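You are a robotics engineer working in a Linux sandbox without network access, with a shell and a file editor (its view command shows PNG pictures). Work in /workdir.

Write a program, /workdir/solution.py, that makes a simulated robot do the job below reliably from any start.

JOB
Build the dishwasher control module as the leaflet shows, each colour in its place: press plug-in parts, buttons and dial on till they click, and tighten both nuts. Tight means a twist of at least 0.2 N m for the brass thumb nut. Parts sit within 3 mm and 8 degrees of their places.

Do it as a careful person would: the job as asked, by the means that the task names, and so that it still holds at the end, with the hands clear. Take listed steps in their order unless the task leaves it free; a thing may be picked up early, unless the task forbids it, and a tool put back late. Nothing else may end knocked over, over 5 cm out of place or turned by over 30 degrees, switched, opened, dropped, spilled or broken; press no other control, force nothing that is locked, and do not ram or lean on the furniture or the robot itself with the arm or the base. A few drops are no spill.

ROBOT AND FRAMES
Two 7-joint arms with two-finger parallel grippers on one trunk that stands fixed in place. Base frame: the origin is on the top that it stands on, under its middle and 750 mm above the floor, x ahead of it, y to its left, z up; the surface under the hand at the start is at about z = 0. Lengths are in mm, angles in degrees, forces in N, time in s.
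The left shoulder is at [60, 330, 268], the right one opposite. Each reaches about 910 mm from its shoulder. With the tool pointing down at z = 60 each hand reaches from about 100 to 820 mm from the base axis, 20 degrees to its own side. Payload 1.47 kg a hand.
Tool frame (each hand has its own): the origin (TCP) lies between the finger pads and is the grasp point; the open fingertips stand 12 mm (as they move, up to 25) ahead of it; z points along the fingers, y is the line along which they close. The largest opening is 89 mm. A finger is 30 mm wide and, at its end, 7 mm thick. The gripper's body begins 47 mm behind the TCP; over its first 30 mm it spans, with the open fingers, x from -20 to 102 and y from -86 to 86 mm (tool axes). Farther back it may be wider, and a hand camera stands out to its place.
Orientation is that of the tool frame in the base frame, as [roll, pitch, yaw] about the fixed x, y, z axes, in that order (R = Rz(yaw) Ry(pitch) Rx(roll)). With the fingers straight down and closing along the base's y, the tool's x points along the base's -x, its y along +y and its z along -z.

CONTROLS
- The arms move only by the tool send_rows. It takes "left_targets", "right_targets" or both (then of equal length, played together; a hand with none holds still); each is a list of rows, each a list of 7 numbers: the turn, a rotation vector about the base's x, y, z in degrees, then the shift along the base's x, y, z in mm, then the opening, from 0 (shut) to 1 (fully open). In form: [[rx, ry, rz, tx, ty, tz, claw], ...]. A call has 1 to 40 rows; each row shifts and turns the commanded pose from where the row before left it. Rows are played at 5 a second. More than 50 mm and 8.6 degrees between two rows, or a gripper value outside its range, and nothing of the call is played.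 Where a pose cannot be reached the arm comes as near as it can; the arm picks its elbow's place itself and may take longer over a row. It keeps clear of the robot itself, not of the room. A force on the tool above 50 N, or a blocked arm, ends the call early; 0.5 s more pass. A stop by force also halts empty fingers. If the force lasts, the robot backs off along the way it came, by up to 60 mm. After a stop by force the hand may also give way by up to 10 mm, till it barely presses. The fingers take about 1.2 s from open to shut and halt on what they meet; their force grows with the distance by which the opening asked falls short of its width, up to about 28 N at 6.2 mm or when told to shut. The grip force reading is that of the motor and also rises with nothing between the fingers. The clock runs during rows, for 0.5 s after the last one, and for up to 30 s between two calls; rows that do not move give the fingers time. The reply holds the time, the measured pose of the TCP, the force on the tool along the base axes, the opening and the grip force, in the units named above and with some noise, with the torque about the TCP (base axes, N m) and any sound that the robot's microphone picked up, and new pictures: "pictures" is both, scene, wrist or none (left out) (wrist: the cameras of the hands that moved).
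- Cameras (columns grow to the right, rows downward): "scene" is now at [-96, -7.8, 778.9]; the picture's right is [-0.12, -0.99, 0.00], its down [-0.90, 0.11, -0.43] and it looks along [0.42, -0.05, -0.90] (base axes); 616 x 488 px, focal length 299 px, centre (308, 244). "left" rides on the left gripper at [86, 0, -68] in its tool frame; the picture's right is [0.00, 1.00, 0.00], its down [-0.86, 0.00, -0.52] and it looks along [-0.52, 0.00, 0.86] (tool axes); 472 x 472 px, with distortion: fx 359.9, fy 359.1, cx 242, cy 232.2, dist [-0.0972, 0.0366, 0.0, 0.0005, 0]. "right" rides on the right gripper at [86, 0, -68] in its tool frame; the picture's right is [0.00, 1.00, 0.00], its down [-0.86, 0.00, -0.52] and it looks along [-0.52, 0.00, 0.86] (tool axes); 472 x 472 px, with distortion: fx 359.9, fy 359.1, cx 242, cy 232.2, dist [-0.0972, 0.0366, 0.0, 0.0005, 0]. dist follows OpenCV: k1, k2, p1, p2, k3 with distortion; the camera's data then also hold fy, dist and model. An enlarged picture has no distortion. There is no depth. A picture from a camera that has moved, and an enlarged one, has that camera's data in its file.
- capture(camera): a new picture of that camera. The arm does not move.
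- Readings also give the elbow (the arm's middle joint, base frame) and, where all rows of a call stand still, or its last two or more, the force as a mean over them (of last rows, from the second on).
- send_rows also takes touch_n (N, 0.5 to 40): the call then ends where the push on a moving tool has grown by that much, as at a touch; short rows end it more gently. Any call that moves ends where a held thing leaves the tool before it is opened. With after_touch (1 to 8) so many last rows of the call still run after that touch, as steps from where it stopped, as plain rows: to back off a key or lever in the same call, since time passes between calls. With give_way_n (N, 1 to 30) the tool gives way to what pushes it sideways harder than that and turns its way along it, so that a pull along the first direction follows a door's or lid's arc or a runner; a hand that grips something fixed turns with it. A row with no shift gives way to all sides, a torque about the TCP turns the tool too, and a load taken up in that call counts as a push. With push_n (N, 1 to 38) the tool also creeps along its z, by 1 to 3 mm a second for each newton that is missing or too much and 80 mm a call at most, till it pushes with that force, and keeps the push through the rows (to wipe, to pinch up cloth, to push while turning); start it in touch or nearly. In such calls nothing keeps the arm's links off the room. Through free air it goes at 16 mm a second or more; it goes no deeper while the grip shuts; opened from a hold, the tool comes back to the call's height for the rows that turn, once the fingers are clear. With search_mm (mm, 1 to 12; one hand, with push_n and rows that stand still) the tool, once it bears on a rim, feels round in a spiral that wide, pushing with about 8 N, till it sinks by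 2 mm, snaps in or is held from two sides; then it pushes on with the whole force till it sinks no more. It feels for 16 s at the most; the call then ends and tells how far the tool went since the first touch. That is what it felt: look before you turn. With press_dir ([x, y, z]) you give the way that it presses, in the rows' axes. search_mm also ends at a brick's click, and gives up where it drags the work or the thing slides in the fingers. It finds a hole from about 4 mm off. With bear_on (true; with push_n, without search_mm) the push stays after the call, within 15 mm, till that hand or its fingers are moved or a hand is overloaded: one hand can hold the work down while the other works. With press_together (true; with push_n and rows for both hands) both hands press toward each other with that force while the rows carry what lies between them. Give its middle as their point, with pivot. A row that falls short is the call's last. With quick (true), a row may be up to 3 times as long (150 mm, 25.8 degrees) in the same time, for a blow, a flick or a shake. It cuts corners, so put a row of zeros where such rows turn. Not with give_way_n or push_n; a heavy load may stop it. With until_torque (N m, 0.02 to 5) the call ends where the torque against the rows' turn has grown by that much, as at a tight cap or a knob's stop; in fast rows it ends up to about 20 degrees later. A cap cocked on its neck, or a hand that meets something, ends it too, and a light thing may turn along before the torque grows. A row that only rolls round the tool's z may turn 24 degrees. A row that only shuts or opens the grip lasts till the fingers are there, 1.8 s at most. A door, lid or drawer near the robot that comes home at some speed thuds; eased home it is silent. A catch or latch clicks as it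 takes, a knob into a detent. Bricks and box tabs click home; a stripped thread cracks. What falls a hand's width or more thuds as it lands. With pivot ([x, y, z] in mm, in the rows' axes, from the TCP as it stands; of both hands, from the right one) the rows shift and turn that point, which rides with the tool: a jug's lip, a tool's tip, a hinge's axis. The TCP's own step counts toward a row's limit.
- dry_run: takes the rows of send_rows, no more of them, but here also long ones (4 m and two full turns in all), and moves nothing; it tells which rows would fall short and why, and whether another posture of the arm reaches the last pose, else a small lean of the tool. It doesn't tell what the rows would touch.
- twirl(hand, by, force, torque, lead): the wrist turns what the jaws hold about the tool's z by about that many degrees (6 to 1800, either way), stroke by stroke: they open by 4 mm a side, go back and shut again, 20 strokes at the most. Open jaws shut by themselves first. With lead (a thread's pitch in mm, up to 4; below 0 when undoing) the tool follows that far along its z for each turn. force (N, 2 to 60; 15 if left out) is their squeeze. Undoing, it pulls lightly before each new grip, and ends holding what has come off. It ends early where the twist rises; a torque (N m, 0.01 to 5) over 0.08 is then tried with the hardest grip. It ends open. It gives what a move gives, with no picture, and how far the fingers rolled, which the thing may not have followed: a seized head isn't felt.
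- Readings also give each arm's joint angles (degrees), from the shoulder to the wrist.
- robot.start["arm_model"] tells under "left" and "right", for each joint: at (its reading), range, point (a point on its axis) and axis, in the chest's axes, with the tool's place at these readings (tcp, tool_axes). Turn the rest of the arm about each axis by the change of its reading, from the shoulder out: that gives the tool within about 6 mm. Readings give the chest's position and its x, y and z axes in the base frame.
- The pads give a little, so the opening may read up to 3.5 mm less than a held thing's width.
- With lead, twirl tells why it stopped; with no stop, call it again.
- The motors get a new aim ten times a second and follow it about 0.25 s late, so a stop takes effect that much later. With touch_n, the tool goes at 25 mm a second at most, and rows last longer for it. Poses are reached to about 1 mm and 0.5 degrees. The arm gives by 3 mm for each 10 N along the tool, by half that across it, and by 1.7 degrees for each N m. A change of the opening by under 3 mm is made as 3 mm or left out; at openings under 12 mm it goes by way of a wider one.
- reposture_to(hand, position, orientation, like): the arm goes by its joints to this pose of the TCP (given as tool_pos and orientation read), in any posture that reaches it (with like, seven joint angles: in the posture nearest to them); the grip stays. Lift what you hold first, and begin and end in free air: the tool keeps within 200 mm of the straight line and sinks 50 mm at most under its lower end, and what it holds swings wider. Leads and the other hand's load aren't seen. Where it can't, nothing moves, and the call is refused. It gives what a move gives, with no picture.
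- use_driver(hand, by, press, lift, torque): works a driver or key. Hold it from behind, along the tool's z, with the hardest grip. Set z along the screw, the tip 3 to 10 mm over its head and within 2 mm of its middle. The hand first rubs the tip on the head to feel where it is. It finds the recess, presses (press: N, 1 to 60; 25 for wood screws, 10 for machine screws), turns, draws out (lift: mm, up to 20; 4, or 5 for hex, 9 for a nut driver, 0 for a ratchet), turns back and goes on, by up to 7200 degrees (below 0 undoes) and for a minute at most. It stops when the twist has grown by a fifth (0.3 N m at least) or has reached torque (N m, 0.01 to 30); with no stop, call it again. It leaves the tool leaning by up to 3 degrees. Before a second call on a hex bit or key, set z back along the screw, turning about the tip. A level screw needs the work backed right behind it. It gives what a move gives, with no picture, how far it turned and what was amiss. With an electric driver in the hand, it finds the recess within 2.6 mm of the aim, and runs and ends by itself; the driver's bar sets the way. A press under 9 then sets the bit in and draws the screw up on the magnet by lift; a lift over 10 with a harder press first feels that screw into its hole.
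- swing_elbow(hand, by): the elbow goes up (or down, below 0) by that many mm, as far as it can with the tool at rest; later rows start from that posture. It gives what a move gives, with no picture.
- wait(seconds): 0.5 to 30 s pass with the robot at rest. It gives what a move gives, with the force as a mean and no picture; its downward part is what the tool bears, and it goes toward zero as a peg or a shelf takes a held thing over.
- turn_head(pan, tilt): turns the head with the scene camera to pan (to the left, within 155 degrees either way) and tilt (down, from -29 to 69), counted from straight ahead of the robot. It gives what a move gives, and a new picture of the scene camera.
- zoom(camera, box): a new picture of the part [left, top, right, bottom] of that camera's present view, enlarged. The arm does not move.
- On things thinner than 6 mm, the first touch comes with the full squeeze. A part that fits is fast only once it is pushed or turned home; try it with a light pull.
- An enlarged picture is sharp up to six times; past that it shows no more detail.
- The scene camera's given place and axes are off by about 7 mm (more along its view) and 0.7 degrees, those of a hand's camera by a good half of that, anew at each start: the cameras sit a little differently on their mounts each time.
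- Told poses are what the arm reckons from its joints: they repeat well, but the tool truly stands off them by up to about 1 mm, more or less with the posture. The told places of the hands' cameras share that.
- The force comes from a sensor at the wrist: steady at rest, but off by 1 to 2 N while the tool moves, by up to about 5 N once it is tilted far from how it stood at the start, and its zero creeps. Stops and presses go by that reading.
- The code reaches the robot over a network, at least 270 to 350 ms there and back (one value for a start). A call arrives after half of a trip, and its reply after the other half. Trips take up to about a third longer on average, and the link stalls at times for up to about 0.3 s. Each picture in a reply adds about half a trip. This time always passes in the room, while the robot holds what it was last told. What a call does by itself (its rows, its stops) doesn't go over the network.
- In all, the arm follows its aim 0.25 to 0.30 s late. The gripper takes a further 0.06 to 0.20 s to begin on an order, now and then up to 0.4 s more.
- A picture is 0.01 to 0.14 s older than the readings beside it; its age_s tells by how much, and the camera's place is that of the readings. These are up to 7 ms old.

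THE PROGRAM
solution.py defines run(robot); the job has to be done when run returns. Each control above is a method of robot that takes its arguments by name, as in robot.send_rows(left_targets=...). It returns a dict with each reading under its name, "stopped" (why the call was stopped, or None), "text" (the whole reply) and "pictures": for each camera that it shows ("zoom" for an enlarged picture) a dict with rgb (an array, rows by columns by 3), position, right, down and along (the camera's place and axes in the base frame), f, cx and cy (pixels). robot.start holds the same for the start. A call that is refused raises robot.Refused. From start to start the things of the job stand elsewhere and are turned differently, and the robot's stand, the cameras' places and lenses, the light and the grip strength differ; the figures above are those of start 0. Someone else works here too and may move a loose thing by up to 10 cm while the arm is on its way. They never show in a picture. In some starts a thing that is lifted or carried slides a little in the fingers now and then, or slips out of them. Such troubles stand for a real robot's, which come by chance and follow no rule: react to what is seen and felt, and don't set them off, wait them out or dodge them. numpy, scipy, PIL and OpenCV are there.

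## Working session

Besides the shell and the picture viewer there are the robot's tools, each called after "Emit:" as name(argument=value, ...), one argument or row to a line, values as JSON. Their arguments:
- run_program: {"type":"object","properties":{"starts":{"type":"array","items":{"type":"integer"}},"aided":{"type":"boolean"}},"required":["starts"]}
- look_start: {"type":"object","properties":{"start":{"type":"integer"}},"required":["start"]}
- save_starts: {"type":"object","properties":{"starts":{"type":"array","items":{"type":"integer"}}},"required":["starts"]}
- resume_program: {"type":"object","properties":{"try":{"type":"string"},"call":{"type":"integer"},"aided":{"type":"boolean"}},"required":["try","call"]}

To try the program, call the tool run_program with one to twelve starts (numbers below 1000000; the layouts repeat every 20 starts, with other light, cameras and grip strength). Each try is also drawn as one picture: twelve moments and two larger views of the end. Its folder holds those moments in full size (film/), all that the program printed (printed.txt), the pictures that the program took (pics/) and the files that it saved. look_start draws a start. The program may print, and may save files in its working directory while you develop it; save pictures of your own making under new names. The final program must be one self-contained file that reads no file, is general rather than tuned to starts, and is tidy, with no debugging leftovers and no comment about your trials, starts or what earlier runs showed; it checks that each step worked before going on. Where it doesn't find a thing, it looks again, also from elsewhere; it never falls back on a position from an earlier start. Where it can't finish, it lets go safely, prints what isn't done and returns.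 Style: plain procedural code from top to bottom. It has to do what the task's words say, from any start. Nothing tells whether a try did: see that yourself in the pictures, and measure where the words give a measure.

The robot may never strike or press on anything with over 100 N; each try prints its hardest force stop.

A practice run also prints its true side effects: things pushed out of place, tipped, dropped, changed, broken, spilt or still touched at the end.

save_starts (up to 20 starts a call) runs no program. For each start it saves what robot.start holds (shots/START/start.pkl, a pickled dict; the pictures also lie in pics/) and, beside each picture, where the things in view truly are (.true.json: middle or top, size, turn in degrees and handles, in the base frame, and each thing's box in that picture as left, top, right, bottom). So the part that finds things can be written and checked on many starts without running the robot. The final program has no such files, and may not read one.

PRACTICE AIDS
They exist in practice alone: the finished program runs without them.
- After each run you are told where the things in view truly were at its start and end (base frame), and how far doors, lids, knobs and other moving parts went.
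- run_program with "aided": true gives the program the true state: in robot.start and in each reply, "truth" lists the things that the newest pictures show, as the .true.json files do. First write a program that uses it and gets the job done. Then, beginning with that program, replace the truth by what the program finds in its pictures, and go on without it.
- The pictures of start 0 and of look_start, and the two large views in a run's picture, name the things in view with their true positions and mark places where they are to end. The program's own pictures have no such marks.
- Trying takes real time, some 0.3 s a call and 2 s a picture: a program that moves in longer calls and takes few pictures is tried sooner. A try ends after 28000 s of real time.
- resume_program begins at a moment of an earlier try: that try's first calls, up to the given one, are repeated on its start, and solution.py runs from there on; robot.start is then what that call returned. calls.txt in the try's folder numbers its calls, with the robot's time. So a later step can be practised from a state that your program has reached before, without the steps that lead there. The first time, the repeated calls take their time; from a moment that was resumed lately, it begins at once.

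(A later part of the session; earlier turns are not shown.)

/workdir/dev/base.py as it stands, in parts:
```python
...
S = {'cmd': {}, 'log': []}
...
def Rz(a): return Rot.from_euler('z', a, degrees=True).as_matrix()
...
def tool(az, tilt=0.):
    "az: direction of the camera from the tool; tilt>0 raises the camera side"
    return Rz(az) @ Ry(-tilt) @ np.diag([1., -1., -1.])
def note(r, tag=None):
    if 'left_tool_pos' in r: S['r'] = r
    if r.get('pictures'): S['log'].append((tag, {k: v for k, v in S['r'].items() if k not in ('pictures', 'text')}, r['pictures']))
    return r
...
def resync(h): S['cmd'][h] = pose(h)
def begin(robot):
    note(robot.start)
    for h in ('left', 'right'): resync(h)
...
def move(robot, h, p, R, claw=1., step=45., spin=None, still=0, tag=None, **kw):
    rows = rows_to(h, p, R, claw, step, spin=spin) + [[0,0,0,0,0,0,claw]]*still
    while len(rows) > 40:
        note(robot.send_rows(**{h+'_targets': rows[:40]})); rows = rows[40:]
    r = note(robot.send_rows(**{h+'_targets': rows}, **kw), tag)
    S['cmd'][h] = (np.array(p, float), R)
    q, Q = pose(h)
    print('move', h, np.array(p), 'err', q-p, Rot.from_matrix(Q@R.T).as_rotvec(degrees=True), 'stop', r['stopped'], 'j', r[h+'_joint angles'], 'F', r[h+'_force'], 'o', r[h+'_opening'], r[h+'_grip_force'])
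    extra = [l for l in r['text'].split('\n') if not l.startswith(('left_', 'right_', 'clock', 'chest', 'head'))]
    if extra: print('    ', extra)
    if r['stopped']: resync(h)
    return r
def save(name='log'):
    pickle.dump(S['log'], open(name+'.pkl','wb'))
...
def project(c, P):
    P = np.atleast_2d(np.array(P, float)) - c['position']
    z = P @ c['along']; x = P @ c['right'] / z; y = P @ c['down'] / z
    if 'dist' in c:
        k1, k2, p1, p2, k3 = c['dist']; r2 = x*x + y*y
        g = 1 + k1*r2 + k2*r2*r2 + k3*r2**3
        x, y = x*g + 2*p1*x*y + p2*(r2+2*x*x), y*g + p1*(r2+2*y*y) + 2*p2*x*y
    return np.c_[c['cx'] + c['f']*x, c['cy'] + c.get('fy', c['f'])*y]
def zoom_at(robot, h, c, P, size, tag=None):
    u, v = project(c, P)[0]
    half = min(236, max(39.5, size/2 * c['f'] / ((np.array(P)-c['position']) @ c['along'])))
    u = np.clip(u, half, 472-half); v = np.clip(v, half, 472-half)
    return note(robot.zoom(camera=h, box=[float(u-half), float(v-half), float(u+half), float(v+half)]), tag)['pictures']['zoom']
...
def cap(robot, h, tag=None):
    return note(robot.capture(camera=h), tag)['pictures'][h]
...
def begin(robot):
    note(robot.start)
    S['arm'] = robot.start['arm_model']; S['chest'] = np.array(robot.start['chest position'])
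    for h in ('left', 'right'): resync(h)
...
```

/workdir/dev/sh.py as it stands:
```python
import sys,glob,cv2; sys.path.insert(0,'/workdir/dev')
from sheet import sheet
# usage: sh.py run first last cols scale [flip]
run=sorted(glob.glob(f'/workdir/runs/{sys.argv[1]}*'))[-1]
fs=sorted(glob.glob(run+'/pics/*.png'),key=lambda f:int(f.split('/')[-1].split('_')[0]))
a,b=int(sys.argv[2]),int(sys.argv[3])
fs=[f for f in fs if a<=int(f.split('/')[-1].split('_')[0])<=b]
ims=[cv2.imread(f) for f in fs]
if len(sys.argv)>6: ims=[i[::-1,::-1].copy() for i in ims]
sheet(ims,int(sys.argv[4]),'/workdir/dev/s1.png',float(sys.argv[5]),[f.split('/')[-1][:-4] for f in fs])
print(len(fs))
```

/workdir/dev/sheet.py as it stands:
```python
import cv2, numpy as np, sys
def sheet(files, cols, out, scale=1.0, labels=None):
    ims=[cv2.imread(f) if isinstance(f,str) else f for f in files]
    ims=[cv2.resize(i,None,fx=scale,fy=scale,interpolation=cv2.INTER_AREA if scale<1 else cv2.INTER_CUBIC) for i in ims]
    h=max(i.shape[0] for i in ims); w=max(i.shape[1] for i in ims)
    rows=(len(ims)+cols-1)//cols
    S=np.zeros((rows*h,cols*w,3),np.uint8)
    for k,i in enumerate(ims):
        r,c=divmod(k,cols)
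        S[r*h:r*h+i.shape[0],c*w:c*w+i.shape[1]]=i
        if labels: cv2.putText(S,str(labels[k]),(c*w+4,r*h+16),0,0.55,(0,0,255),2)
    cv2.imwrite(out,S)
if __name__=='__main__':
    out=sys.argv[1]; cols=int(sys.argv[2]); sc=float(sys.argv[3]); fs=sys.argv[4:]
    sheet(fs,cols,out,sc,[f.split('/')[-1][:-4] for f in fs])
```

View /workdir/dev/s1.png

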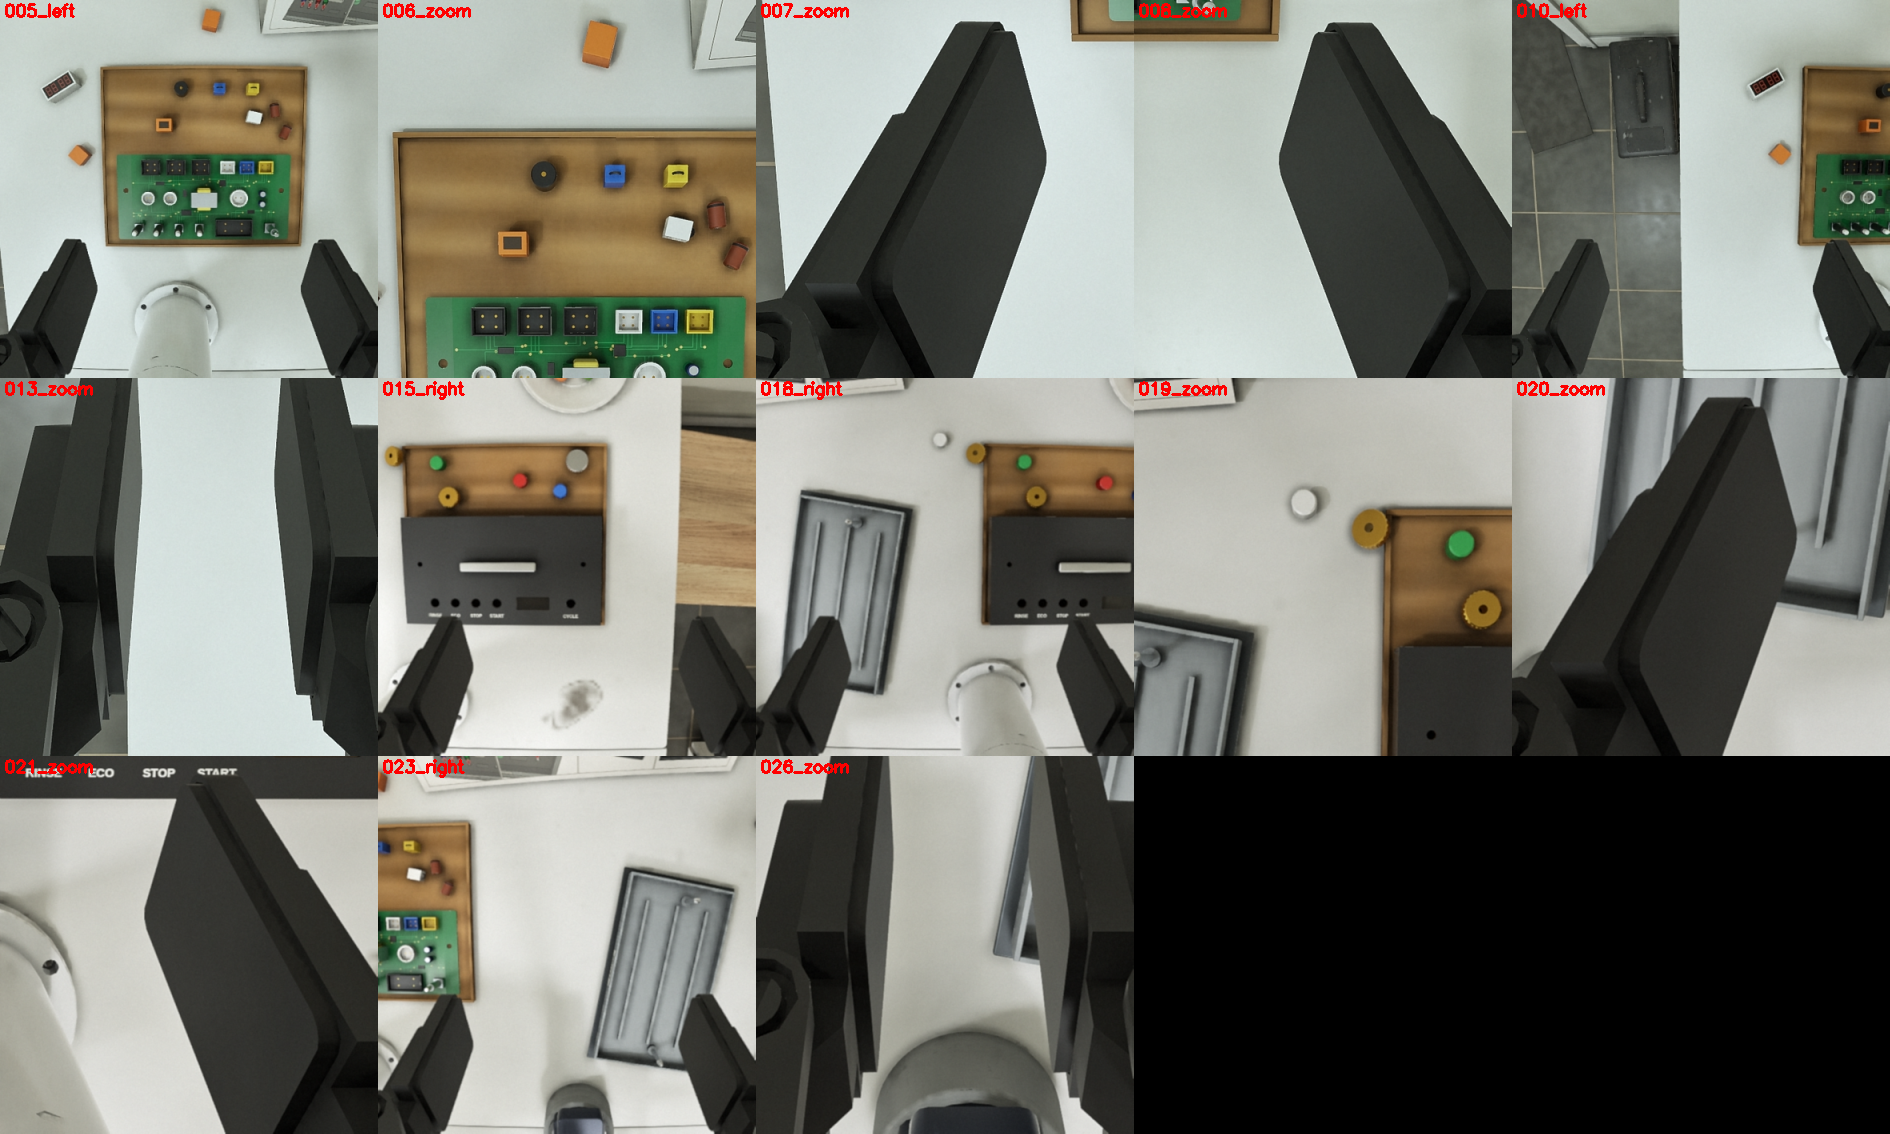

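```bash
cd /workdir
cat >> dev/base.py <<'E'
def spin_m(axis, ang):
    K = np.cross(np.eye(3), axis / np.linalg.norm(axis)); a = np.radians(ang)[:, None, None]
    return np.eye(3) + np.sin(a) * K + (1 - np.cos(a)) * (K @ K)
def fk(h, q):
    m = S['arm'][h]; R = np.tile(np.eye(3), (len(q), 1, 1)); t = np.zeros((len(q), 3)); pts = []; axs = []
    for i in range(7):
        a = np.array(m['axis'][i]); p = np.array(m['point'][i]) + S['chest']
        pts.append(R @ p + t); axs.append(R @ a)
        R = R @ spin_m(a, q[:, i] - m['at'][i]); t = pts[-1] - R @ p
    return R @ (np.array(m['tcp']) + S['chest']) + t, R @ np.array(m['tool_axes']).T, np.stack(pts, 1), np.stack(axs, 1)
def postures(h, p, R):
    m = S['arm'][h]; sg = m['axis'][0][2]; sh = np.array(m['point'][0]) + S['chest']
    w = p - 200 * R[:, 2] - sh; az = np.arctan2(w[1], w[0]); n = np.array([-np.sin(az), np.cos(az), 0])
    side = np.array([0, 60, -60, 120, -120, 180, -180, 230, -230.])
    caz = np.degrees(np.arctan2(R[1, 1], R[0, 1])) + 90
    q = np.tile([sg * np.degrees(az), -25, 0, 140, 0, 60, sg * ((np.degrees(az) - caz + 180) % 360 - 180)], (len(side), 1))
    for it in range(40):
        t, Q, pts, axs = fk(h, q)
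        e = np.c_[p - t, 200 * Rot.from_matrix(R @ Q.transpose(0, 2, 1)).as_rotvec(), .3 * (side - (pts[:, 3] - sh) @ n)]
        Je = np.cross(axs, pts[:, 3:4] - pts) @ n * (np.arange(7) < 3)
        J = np.concatenate([np.cross(axs, t[:, None] - pts), 200 * axs, .3 * Je[..., None]], 2)
        d = np.degrees(np.linalg.solve(J @ J.transpose(0, 2, 1) + 50 * np.eye(7), (J @ e[..., None])))[..., 0]
        q += d * np.minimum(1, 15 / np.abs(d).max(1))[:, None]
    q[:, 6] = (q[:, 6] + 180) % 360 - 180
    rg = np.array(m['range']); mar = np.minimum(q - rg[:, 0], rg[:, 1] - q)
    cost = np.abs(side) / 60 + (np.maximum(0, [25, 20, 30, 12, 30, 20, 25] - mar) ** 2).sum(1) / 40 + 100 * (mar.min(1) < 1) + np.minimum(200, 20 * np.linalg.norm(e[:, :6], axis=1))
    k = np.argsort(cost)
    return cost[k], q[k], pts[k]
def repost(robot, h, p, R, low=None):
    p = np.array(p, float)
    c, q, _ = postures(h, p if low is None else np.array(low, float), R)
    if low is not None:
        c2, q2, _ = postures(h, p, R); q = q2[[np.argmin(np.abs(q2 - q[0])[:, [0, 2, 4, 6]].sum(1) + 1000 * (c2 > 100))]]
    try:
        r = note(robot.reposture_to(hand=h, position=[float(x) for x in p], orientation=[float(x) for x in Rot.from_matrix(R).as_euler('xyz', degrees=True)], like=[float(x) for x in q[0]]))
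    except robot.Refused as ex:
        print('refused', h, p, q[0], ex); return None
    S['cmd'][h] = (p, R)
    print('repost', h, p, 'cost', round(c[0],1), 'want', q[0].round(), 'j', r[h+'_joint angles'], r['clock'], r['stopped'])
    return r
def rel(robot, h, rows, **kw):
    r = note(robot.send_rows(**{h+'_targets': [[float(x) for x in w] for w in rows]}, **kw)); resync(h)
    print('rel', h, r[h+'_tool_pos'], r[h+'_orientation'], 'F', r[h+'_force'], 'T', r[h+'_wrist_torque'], 'o', r[h+'_opening'], r[h+'_grip_force'], 'stop:', r['stopped'], [l for l in r['text'].split('\n') if not l.startswith(('left_', 'right_', 'clock', 'chest', 'head', 'left joints', 'right joints'))], [k for k in r if not k.startswith(('left', 'right', 'clock', 'chest', 'head','stopped','text','pictures'))])
    return r
import builtins
LOG = []
def print(*a): 
    open('log.txt', 'a').write(' '.join(str(x) for x in a) + '\n')
E
sed -i "s/if not l.startswith(('left_', 'right_', 'clock', 'chest', 'head'))\]/if not l.startswith(('left_', 'right_', 'clock', 'chest', 'head', 'left joints', 'right joints'))]/" dev/base.py
cat > dev/e6.py <<'E'
def run(robot):
    begin(robot); h = 'left'
    move(robot, 'right', [310, -400, 330], tool(180))
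    move(robot, h, [310, 330, 300], tool(180))
    repost(robot, h, [330, 100, 150], tool(0))
    for o, z in ((88.7, 12), (50, 22), (30, 25), (16, 25), (0, 25)):
        c = o/88.7
        move(robot, h, [330, 100, z+5], tool(0), c, still=5)
        rel(robot, h, [[0,0,0,0,0,-.5,c]]*20, touch_n=3)
        rel(robot, h, [[0,0,0,0,0,0,c]]*2)
        rel(robot, h, [[0,0,0,0,0,12,c]])
    for tilt in (55, -33):
        c = .25; R = tool(120, tilt)
        repost(robot, h, [380, 70, 80], R); 
        move(robot, h, [380, 70, 34], R, c, still=5)
        rel(robot, h, [[0,0,0,0,0,-.5,c]]*30, touch_n=3)
        rel(robot, h, [[0,0,0,0,0,0,c]]*2)
        rel(robot, h, [[0,0,0,0,0,40,c]]*2)
    # board
    R = tool(-.05); B = np.array([250.82, 290, 8+10+23.5])
    repost(robot, h, B+[0,0,80], R, B); c = 46/88.7
    move(robot, h, B+[0,0,30], R, c, still=3)
    move(robot, h, B, R, c, step=5, touch_n=5)
    rel(robot, h, [[0,0,0,0,0,0,0]])
    move(robot, h, B+[0,0,90], R, 0, step=20, still=3)
    cap(robot, h, 'boardhand')
    R = tool(144.17+90); H = np.array([260.56, -117.02, 18+10+23.5])
    move(robot, h, [280, 80, 140], tool(0), 0)
    move(robot, h, H+[0,0,80], R, 0, spin=-125.8, still=3)
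    cap(robot, h, 'boardhand')
    move(robot, h, H+[0,0,47], R, 0, still=2)
    rel(robot, h, [[0,0,0,0,0,-1,0]]*14, touch_n=6)
    rel(robot, h, [[0,0,0,0,0,-3,0]]*13, touch_n=8)
    rel(robot, h, [[0,0,0,0,0,0,0]]*2)
    rel(robot, h, [[0,0,0,0,0,0,c]])
    rel(robot, h, [[0,0,0,0,0,25,c]]*4, pictures='wrist')
    # relay
    R = tool(90); P = np.array([349, 342, 8+8+25.]); c = 28/88.7
    repost(robot, h, P+[0,0,90], R, P)
    move(robot, h, P+[0,0,70], R, c, still=3)
    cc = cap(robot, h, 'pre'); zoom_at(robot, h, cc, [349,342,19], 60, 'pre')
    move(robot, h, P, R, c, step=10, touch_n=5)
    rel(robot, h, [[0,0,0,0,0,0,0]])
    move(robot, h, P+[0,0,90], R, 0, step=20)
    R = tool(144.17+180); T = np.array([260.56,-117.02,22+8+25.]) + Rz(144.17) @ [-72,42,0]
    repost(robot, h, T+[0,0,70], R, T)
    move(robot, h, T+[0,0,30], R, 0, still=2)
    cc = cap(robot, h, 'hand'); zoom_at(robot, h, cc, T+[0,0,30-22], 40, 'hand')
    move(robot, h, T+[0,0,9], R, 0, still=2)
    for k in range(6):
        rel(robot, h, [[0,0,0,0,0,-1,0]]*3+[[0,0,0,0,0,0,0]]*2)
        if S['r'][h+'_force'][2] > 25: break
    rel(robot, h, [[0,0,0,0,0,0,0]]*3, push_n=30)
    print(S['r']['text'])
    rel(robot, h, [[0,0,0,0,0,0,.25]])
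    rel(robot, h, [[0,0,0,0,0,25,.25]]*3, pictures='wrist')
    save()
E
cat dev/base.py dev/e6.py > solution.py
```

```text
(no output)
```

Emit:
run_program(
  starts=[0],
)

```text
start 0: the program ran to its end; ended at 138 s after 69 calls; force stops 0; side effects: none; picture: runs/008_start0/film.png
truly, at the start (base frame, mm): control housing middle [261.0, -117.0, 30.0], turned 144.0 degrees; green circuit board middle [251.0, 290.0, 30.0], turned -90.0 degrees; control fascia middle [276.0, -477.0, 29.0], turned -88.0 degrees; plug-in relay middle [421.0, 462.0, 8.0], turned 74.0 degrees; plug-in relay middle [349.0, 342.0, 19.0], turned -90.0 degrees; plug-in relay middle [349.0, 290.0, 19.0], turned -90.0 degrees; round board fuse middle [344.0, 224.0, 14.0], turned -179.0 degrees; round board fuse middle [349.0, 186.0, 17.0], turned -90.0 degrees; timer display middle [364.0, 474.0, 11.0], turned -47.0 degrees; board buzzer middle [397.0, 320.0, 17.0], turned -90.0 degrees; white coding plug middle [397.0, 182.0, 17.0], turned -90.0 degrees; blue coding plug middle [157.0, 270.0, 6.0], turned -89.0 degrees; yellow coding plug middle [399.0, 239.0, 14.0], turned 139.0 degrees; brass thumb nut middle [420.0, -376.0, 16.0], turned -88.0 degrees; brass thumb nut middle [377.0, -441.0, 16.0], turned -90.0 degrees; blue button cap middle [384.0, -600.0, 15.0], turned 21.0 degrees
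truly, at the end (base frame, mm): control housing middle [261.0, -117.0, 30.0], turned 144.0 degrees; green circuit board middle [251.0, 290.0, 30.0], turned -90.0 degrees; control fascia middle [276.0, -477.0, 29.0], turned -88.0 degrees; plug-in relay middle [289.0, -207.0, 20.0], turned 145.0 degrees; plug-in relay middle [349.0, 290.0, 19.0], turned -90.0 degrees; board buzzer middle [397.0, 321.0, 17.0], turned -90.0 degrees; white coding plug middle [397.0, 183.0, 17.0], turned -90.0 degrees; blue coding plug middle [157.0, 270.0, 6.0], turned -89.0 degrees; yellow coding plug middle [399.0, 239.0, 14.0], turned 139.0 degrees; brass thumb nut middle [420.0, -376.0, 16.0], turned -88.0 degrees; brass thumb nut middle [377.0, -441.0, 16.0], turned -90.0 degrees; blue button cap middle [384.0, -600.0, 15.0], turned 21.0 degrees; white button cap middle [362.0, -305.0, 7.0], turned 177.0 degrees; red button cap middle [400.0, -528.0, 15.0], turned 141.0 degrees; green button cap middle [413.0, -305.0, 7.0], turned 32.0 degrees; cycle dial middle [423.0, -572.0, 17.0], turned -88.0 degrees
```

```bash
cd /workdir; cat runs/008*/log.txt | grep -v '^left_\|^right_\|^chest\|^head' | sed 's/, / /g' | cut -c1-330; python3 dev/sh.py 008 1 199 4 0.8
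```

```text
move right [ 310 -400  330] err [ 1.1  0.7 -0.4] [0.  0.1 0. ] stop None j [29.2 -51.1 -27.0 135.0 -20.6 92.7 -169.5] F [-0.2 -0.1 -0.2] o 88.7 0.1
move left [310 330 300] err [-0.5  0.  -0.5] [ 0.  -0.4  0. ] stop None j [-43.6 -55.0 27.4 141.8 22.3 89.7 152.9] F [-0.4 -0.1 -0.2] o 88.7 0.0
repost left [330. 100. 150.] cost 0.0 want [ 40. -16.  -0. 147.  -0.  49.  40.] j [39.1 -15.8 1.3 147.0 0.6 48.9 40.1] 7.8 None
move left [330 100  17] err [-0.5  0.1  0.2] [-0.   0.2  0.3] stop None j [38.1 5.6 2.2 152.9 -0.3 21.6 40.9] F [-0.2 -1.8 1.1] o 88.7 0.1
rel left [330.0 99.4 15.9] [-179.9 0.2 0.3] F [-0.1 -1.6 1.0] T [0.08 0.02 0.01] o 88.7 0.1 stop: stopped in row 6 (left hand): the force on the tool changed by as much as was asked; the commanded pose now lies on the row's line as far along as the tool got ["stopped in row 6 (left hand): the force on the tool changed by as much
rel left [330.0 99.5 15.9] [-179.9 0.2 0.3] F [-0.1 -1.3 1.0] T [0.03 0.02 0.01] o 88.7 0.0 stop: None [] []
rel left [329.4 101.0 27.7] [-180.0 0.2 0.3] F [-0.2 0.1 -0.2] T [-0.01 -0.03 0.0] o 88.7 0.1 stop: None [] []
move left [330 100  27] err [ 0.5 -1.  -0.3] [-0.  -0.3 -0.2] stop None j [38.1 3.8 2.3 152.9 -0.8 23.1 41.0] F [-0.2 0.3 0.0] o 50.0 0.1
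rel left [330.6 99.1 23.0] [180.0 -0.3 -0.2] F [-0.1 0.0 0.4] T [0.01 0.01 -0.01] o 50.0 0.2 stop: stopped in row 11 (left hand): the force on the tool changed by as much as was asked; the commanded pose now lies on the row's line as far along as the tool got ["stopped in row 11 (left hand): the force on the tool changed by as m
rel left [330.7 99.1 23.0] [180.0 -0.3 -0.2] F [0.0 0.0 0.3] T [0.01 0.01 -0.01] o 50.0 0.1 stop: None [] []
rel left [330.2 99.2 35.2] [179.9 -0.3 -0.2] F [0.0 0.0 -0.2] T [0.0 0.01 0.0] o 50.0 0.1 stop: None [] []
move left [330 100  30] err [ 0.2 -0.3  0. ] [ 0.   0.2 -0.2] stop None j [37.9 3.1 2.4 152.7 -0.1 24.3 40.2] F [0.1 -0.1 0.1] o 29.9 0.0
rel left [330.1 99.7 25.2] [-180.0 0.2 -0.2] F [-0.1 0.1 0.3] T [-0.01 -0.01 0.0] o 29.9 0.0 stop: stopped in row 12 (left hand): the force on the tool changed by as much as was asked; the commanded pose now lies on the row's line as far along as the tool got ["stopped in row 12 (left hand): the force on the tool changed by as m
rel left [330.2 99.6 25.2] [-180.0 0.2 -0.2] F [0.0 -0.1 -0.1] T [0.01 0.0 0.0] o 29.9 0.0 stop: None [] []
rel left [329.7 100.1 37.4] [-180.0 0.2 -0.2] F [0.2 0.0 -0.1] T [0.0 0.03 0.0] o 29.9 0.0 stop: None [] []
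move left [330 100  30] err [ 0.2 -0.2  0. ] [ 0.   0.2 -0.2] stop None j [37.8 3.2 2.6 152.7 -0.1 24.3 40.2] F [-0.1 0.1 0.0] o 16.0 0.0
rel left [331.1 99.7 25.4] [-180.0 0.2 -0.2] F [0.1 0.1 0.0] T [-0.02 0.02 0.0] o 16.0 0.1 stop: stopped in row 10 (left hand): the force on the tool changed by as much as was asked; the commanded pose now lies on the row's line as far along as the tool got ["stopped in row 10 (left hand): the force on the tool changed by as muc
rel left [331.2 99.7 25.4] [-180.0 0.2 -0.2] F [0.0 0.1 0.0] T [-0.01 0.0 -0.01] o 16.0 0.0 stop: None [] []
rel left [330.6 100.4 37.1] [-180.0 0.2 -0.2] F [0.2 0.3 -0.2] T [-0.04 0.04 -0.01] o 16.0 0.1 stop: None [] []
move left [330 100  30] err [ 0.  -0.6  0.8] [ 0.  -0.3  0.3] stop None j [37.8 2.9 2.7 153.0 -0.8 23.9 41.5] F [0.0 0.1 0.1] o 0.0 22.5
rel left [330.0 99.6 24.6] [180.0 -0.3 0.3] F [-0.1 0.3 0.2] T [-0.04 0.0 0.0] o 0.0 22.7 stop: stopped in row 14 (left hand): the force on the tool changed by as much as was asked; the commanded pose now lies on the row's line as far along as the tool got ["stopped in row 14 (left hand): the force on the tool changed by as much
rel left [330.0 99.6 24.6] [180.0 -0.3 0.3] F [-0.1 0.3 0.2] T [-0.04 0.0 0.0] o 0.0 22.3 stop: None [] []
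rel left [329.6 99.9 36.5] [179.9 -0.4 0.3] F [0.0 0.1 -0.2] T [-0.02 0.01 0.0] o 0.0 22.8 stop: None [] []
repost left [380.  70.  80.] cost 2.0 want [ 80.  57. -48.  83.  14. 106. 146.] j [79.1 56.9 -46.9 83.2 13.4 105.7 146.5] 48.3 None
move left [380  70  34] err [-0.2  0.1 -0.2] [-0.  0. -0.] stop None j [77.7 61.1 -44.5 83.1 15.6 101.6 147.5] F [0.0 0.0 -0.1] o 21.9 0.1
rel left [379.8 70.0 26.8] [-180.0 -55.1 119.9] F [-0.3 0.2 0.2] T [0.02 0.03 -0.02] o 21.9 0.4 stop: stopped in row 18 (left hand): the force on the tool changed by as much as was asked; the commanded pose now lies on the row's line as far along as the tool got ["stopped in row 18 (left hand): the force on the tool changed by a
rel left [379.8 70.0 26.8] [-180.0 -55.1 119.9] F [-0.1 0.0 0.1] T [0.01 0.01 -0.01] o 21.9 0.0 stop: None [] []
rel left [379.9 70.0 107.3] [179.9 -54.9 120.0] F [-0.2 0.0 -0.3] T [0.01 0.0 -0.03] o 21.9 0.0 stop: None [] []
repost left [380.  70.  80.] cost 1.0 want [-41. -10.  84. 152. 101.  18.  70.] j [-39.4 -8.3 82.9 151.5 100.9 16.1 68.9] 61.2 None
move left [380  70  34] err [ 0.1 -0.1 -0.2] [ 0.22  0.03 -0.15] stop None j [-66.1 -24.5 109.0 149.9 115.6 30.9 61.2] F [0.0 0.5 -0.2] o 21.9 0.1
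rel left [380.4 70.0 29.3] [179.9 32.8 119.8] F [-0.1 0.7 1.0] T [-0.07 0.0 -0.03] o 21.9 0.0 stop: stopped in row 11 (left hand): the force on the tool changed by as much as was asked; the commanded pose now lies on the row's line as far along as the tool got ["stopped in row 11 (left hand): the force on the tool changed by as 
rel left [380.3 69.9 29.3] [179.9 32.8 119.8] F [0.2 0.7 1.3] T [-0.04 0.01 -0.02] o 21.9 0.1 stop: None [] []
rel left [379.7 70.1 109.4] [179.9 32.8 119.8] F [-0.1 0.6 -0.1] T [-0.08 -0.02 -0.02] o 21.9 0.1 stop: None [] []
refused left [250.82 290.   121.5 ] [-34.41 -77.96  50.3  172.65  49.35  82.7  -28.76] it found no way there; nothing moved
move left [250.82 290.    71.5 ] err [-0.52 -0.4  -0.7 ] [-0.2   0.3   0.45] stop None j [-2.5 -48.0 23.4 181.1 24.0 47.3 -2.9] F [0.0 0.3 -0.2] o 46.1 0.1
move left [250.82 290.    41.5 ] err [-0.42 -0.5  29.4 ] [-0.2   0.3   0.45] stop None j [-2.5 -48.0 23.4 181.1 24.0 47.2 -2.9] F [-0.1 0.0 -0.1] o 46.1 0.1
     ["left hand out of reach approached as far as the arm can: row 1 (row 1: the arm would meet the robot's body; short by 5.0 mm and 0.0 degrees)"]
rel left [250.4 289.5 70.8] [179.8 0.3 0.4] F [0.0 0.2 -0.1] T [-0.03 -0.01 0.0] o 0.0 22.6 stop: None [] []
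move left [250.82 290.   131.5 ] err [-0.12 -0.4   0.  ] [ 0.3  -0.   -0.15] stop None j [-4.4 -60.0 19.6 174.8 18.3 64.9 -2.6] F [0.0 0.1 -0.3] o 0.0 22.8
move left [280  80 140] err [-0.4 -0.5  0.4] [ 0.5  0.2 -0.2] stop None j [-1.7 -28.9 50.1 150.2 27.3 53.1 27.1] F [0.1 0.4 0.1] o 0.0 22.6
move left [ 260.56 -117.02  131.5 ] err [0.54 0.22 0.7 ] [-0.14 -0.02  0.03] stop None j [9.3 20.0 59.9 120.0 -22.1 51.7 -44.1] F [-0.1 0.4 -0.2] o 0.0 22.5
move left [ 260.56 -117.02   98.5 ] err [0.04 0.22 0.3 ] [-0.14 -0.02  0.03] stop None j [12.7 23.8 55.9 121.5 -26.8 47.7 -40.9] F [0.0 0.2 0.0] o 0.0 22.6
rel left [260.9 -116.7 85.5] [-179.9 -0.1 -125.8] F [0.0 0.4 0.1] T [-0.06 0.0 0.0] o 0.0 22.3 stop: None [] []
rel left [260.8 -117.0 46.1] [-179.9 -0.1 -125.8] F [-0.1 0.4 -0.1] T [-0.07 0.0 0.0] o 0.0 23.0 stop: None [] []
rel left [260.8 -116.9 46.3] [-179.9 -0.1 -125.8] F [-0.1 0.4 0.1] T [-0.06 -0.03 0.01] o 0.0 22.9 stop: None [] []
rel left [260.8 -116.9 46.2] [-179.9 -0.1 -125.8] F [-0.2 0.4 0.1] T [-0.06 -0.03 0.0] o 46.1 0.1 stop: None [] []
rel left [260.8 -116.6 146.4] [-179.8 -0.1 -125.8] F [0.0 0.1 -0.3] T [-0.02 -0.02 -0.01] o 46.1 0.2 stop: None [] []
repost left [349. 342. 131.] cost 0.0 want [ -2. -28.  -0. 161.  -0.  48.  88.] j [-3.0 -28.4 0.6 160.6 0.4 47.7 87.2] 104.9 None
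move left [349. 342. 111.] err [-0.1  0.   0.1] [-0. -0.  0.] stop None j [-3.1 -25.2 0.8 162.2 0.5 43.0 87.2] F [0.1 0.4 -0.1] o 28.1 0.0
move left [349. 342.  41.] err [-0.2  0.   0.2] [-0. -0.  0.] stop None j [-3.4 -10.6 1.2 165.5 0.5 25.0 87.2] F [-0.2 0.4 0.0] o 28.1 0.1
rel left [348.9 342.0 41.1] [180.0 0.0 90.0] F [-0.1 0.4 -0.1] T [-0.07 -0.02 0.0] o 16.0 28.0 stop: None [] []
move left [349. 342. 131.] err [-0.2 -0.4  1.1] [-0.  -0.1  0. ] stop None j [-3.6 -28.5 1.4 160.6 0.9 47.8 86.9] F [-0.1 0.6 -0.2] o 16.0 28.1
repost left [ 294.35 -193.22  125.  ] cost 0.0 want [ 66.  26.   0. 100.  -0.  54.  30.] j [64.7 26.0 1.5 99.7 -0.8 54.6 30.6] 117.4 None
move left [ 294.35 -193.22   85.  ] err [-0.25  0.22 -0.1 ] [-0.14 -0.02 -0.07] stop None j [64.3 29.0 1.7 102.2 -1.0 48.7 30.6] F [0.2 0.3 -0.2] o 16.0 27.4
move left [ 294.35 -193.22   64.  ] err [-0.35  0.32 -0.1 ] [-0.08  0.06 -0.07] stop None j [64.3 31.0 1.8 102.8 -1.2 46.1 30.7] F [0.1 0.3 -0.1] o 16.0 28.0
rel left [294.2 -193.3 60.8] [179.9 0.0 -35.9] F [0.1 0.6 0.0] T [-0.09 0.01 0.0] o 16.0 28.2 stop: None [] []
rel left [294.2 -193.2 58.1] [179.9 0.0 -35.9] F [-0.1 0.5 -0.1] T [-0.08 -0.02 0.0] o 16.0 27.9 stop: None [] []
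rel left [294.2 -193.1 54.6] [179.9 0.0 -35.9] F [0.0 0.5 0.0] T [-0.07 0.0 0.0] o 16.0 27.8 stop: None [] []
rel left [294.4 -193.2 51.9] [179.9 0.0 -35.9] F [-0.1 0.5 -0.1] T [-0.07 -0.01 0.0] o 16.0 28.4 stop: None [] []
rel left [294.3 -193.8 51.3] [179.9 -0.1 -35.9] F [-0.4 1.3 3.5] T [-0.02 0.02 0.0] o 16.0 27.7 stop: None [] []
rel left [294.6 -194.2 51.3] [179.8 -0.1 -36.0] F [-1.5 2.7 8.2] T [-0.01 0.05 0.0] o 16.0 27.9 stop: None [] []
rel left [296.1 -196.9 51.0] [179.8 -0.4 -35.9] F [-3.8 9.1 28.3] T [0.28 0.09 0.02] o 16.0 28.3 stop: None [] []
clock: 134.1
left joints allow a turn about the tool's z of: [240.0 -170.0]
rel left [296.0 -196.7 51.2] [179.8 -0.5 -35.9] F [0.0 0.5 -0.1] T [-0.08 -0.01 -0.01] o 21.9 0.2 stop: None [] []
rel left [294.7 -192.9 106.8] [179.9 0.2 -35.9] F [0.0 0.7 -0.4] T [-0.1 -0.01 -0.01] o 21.9 0.1 stop: None [] []
8
```

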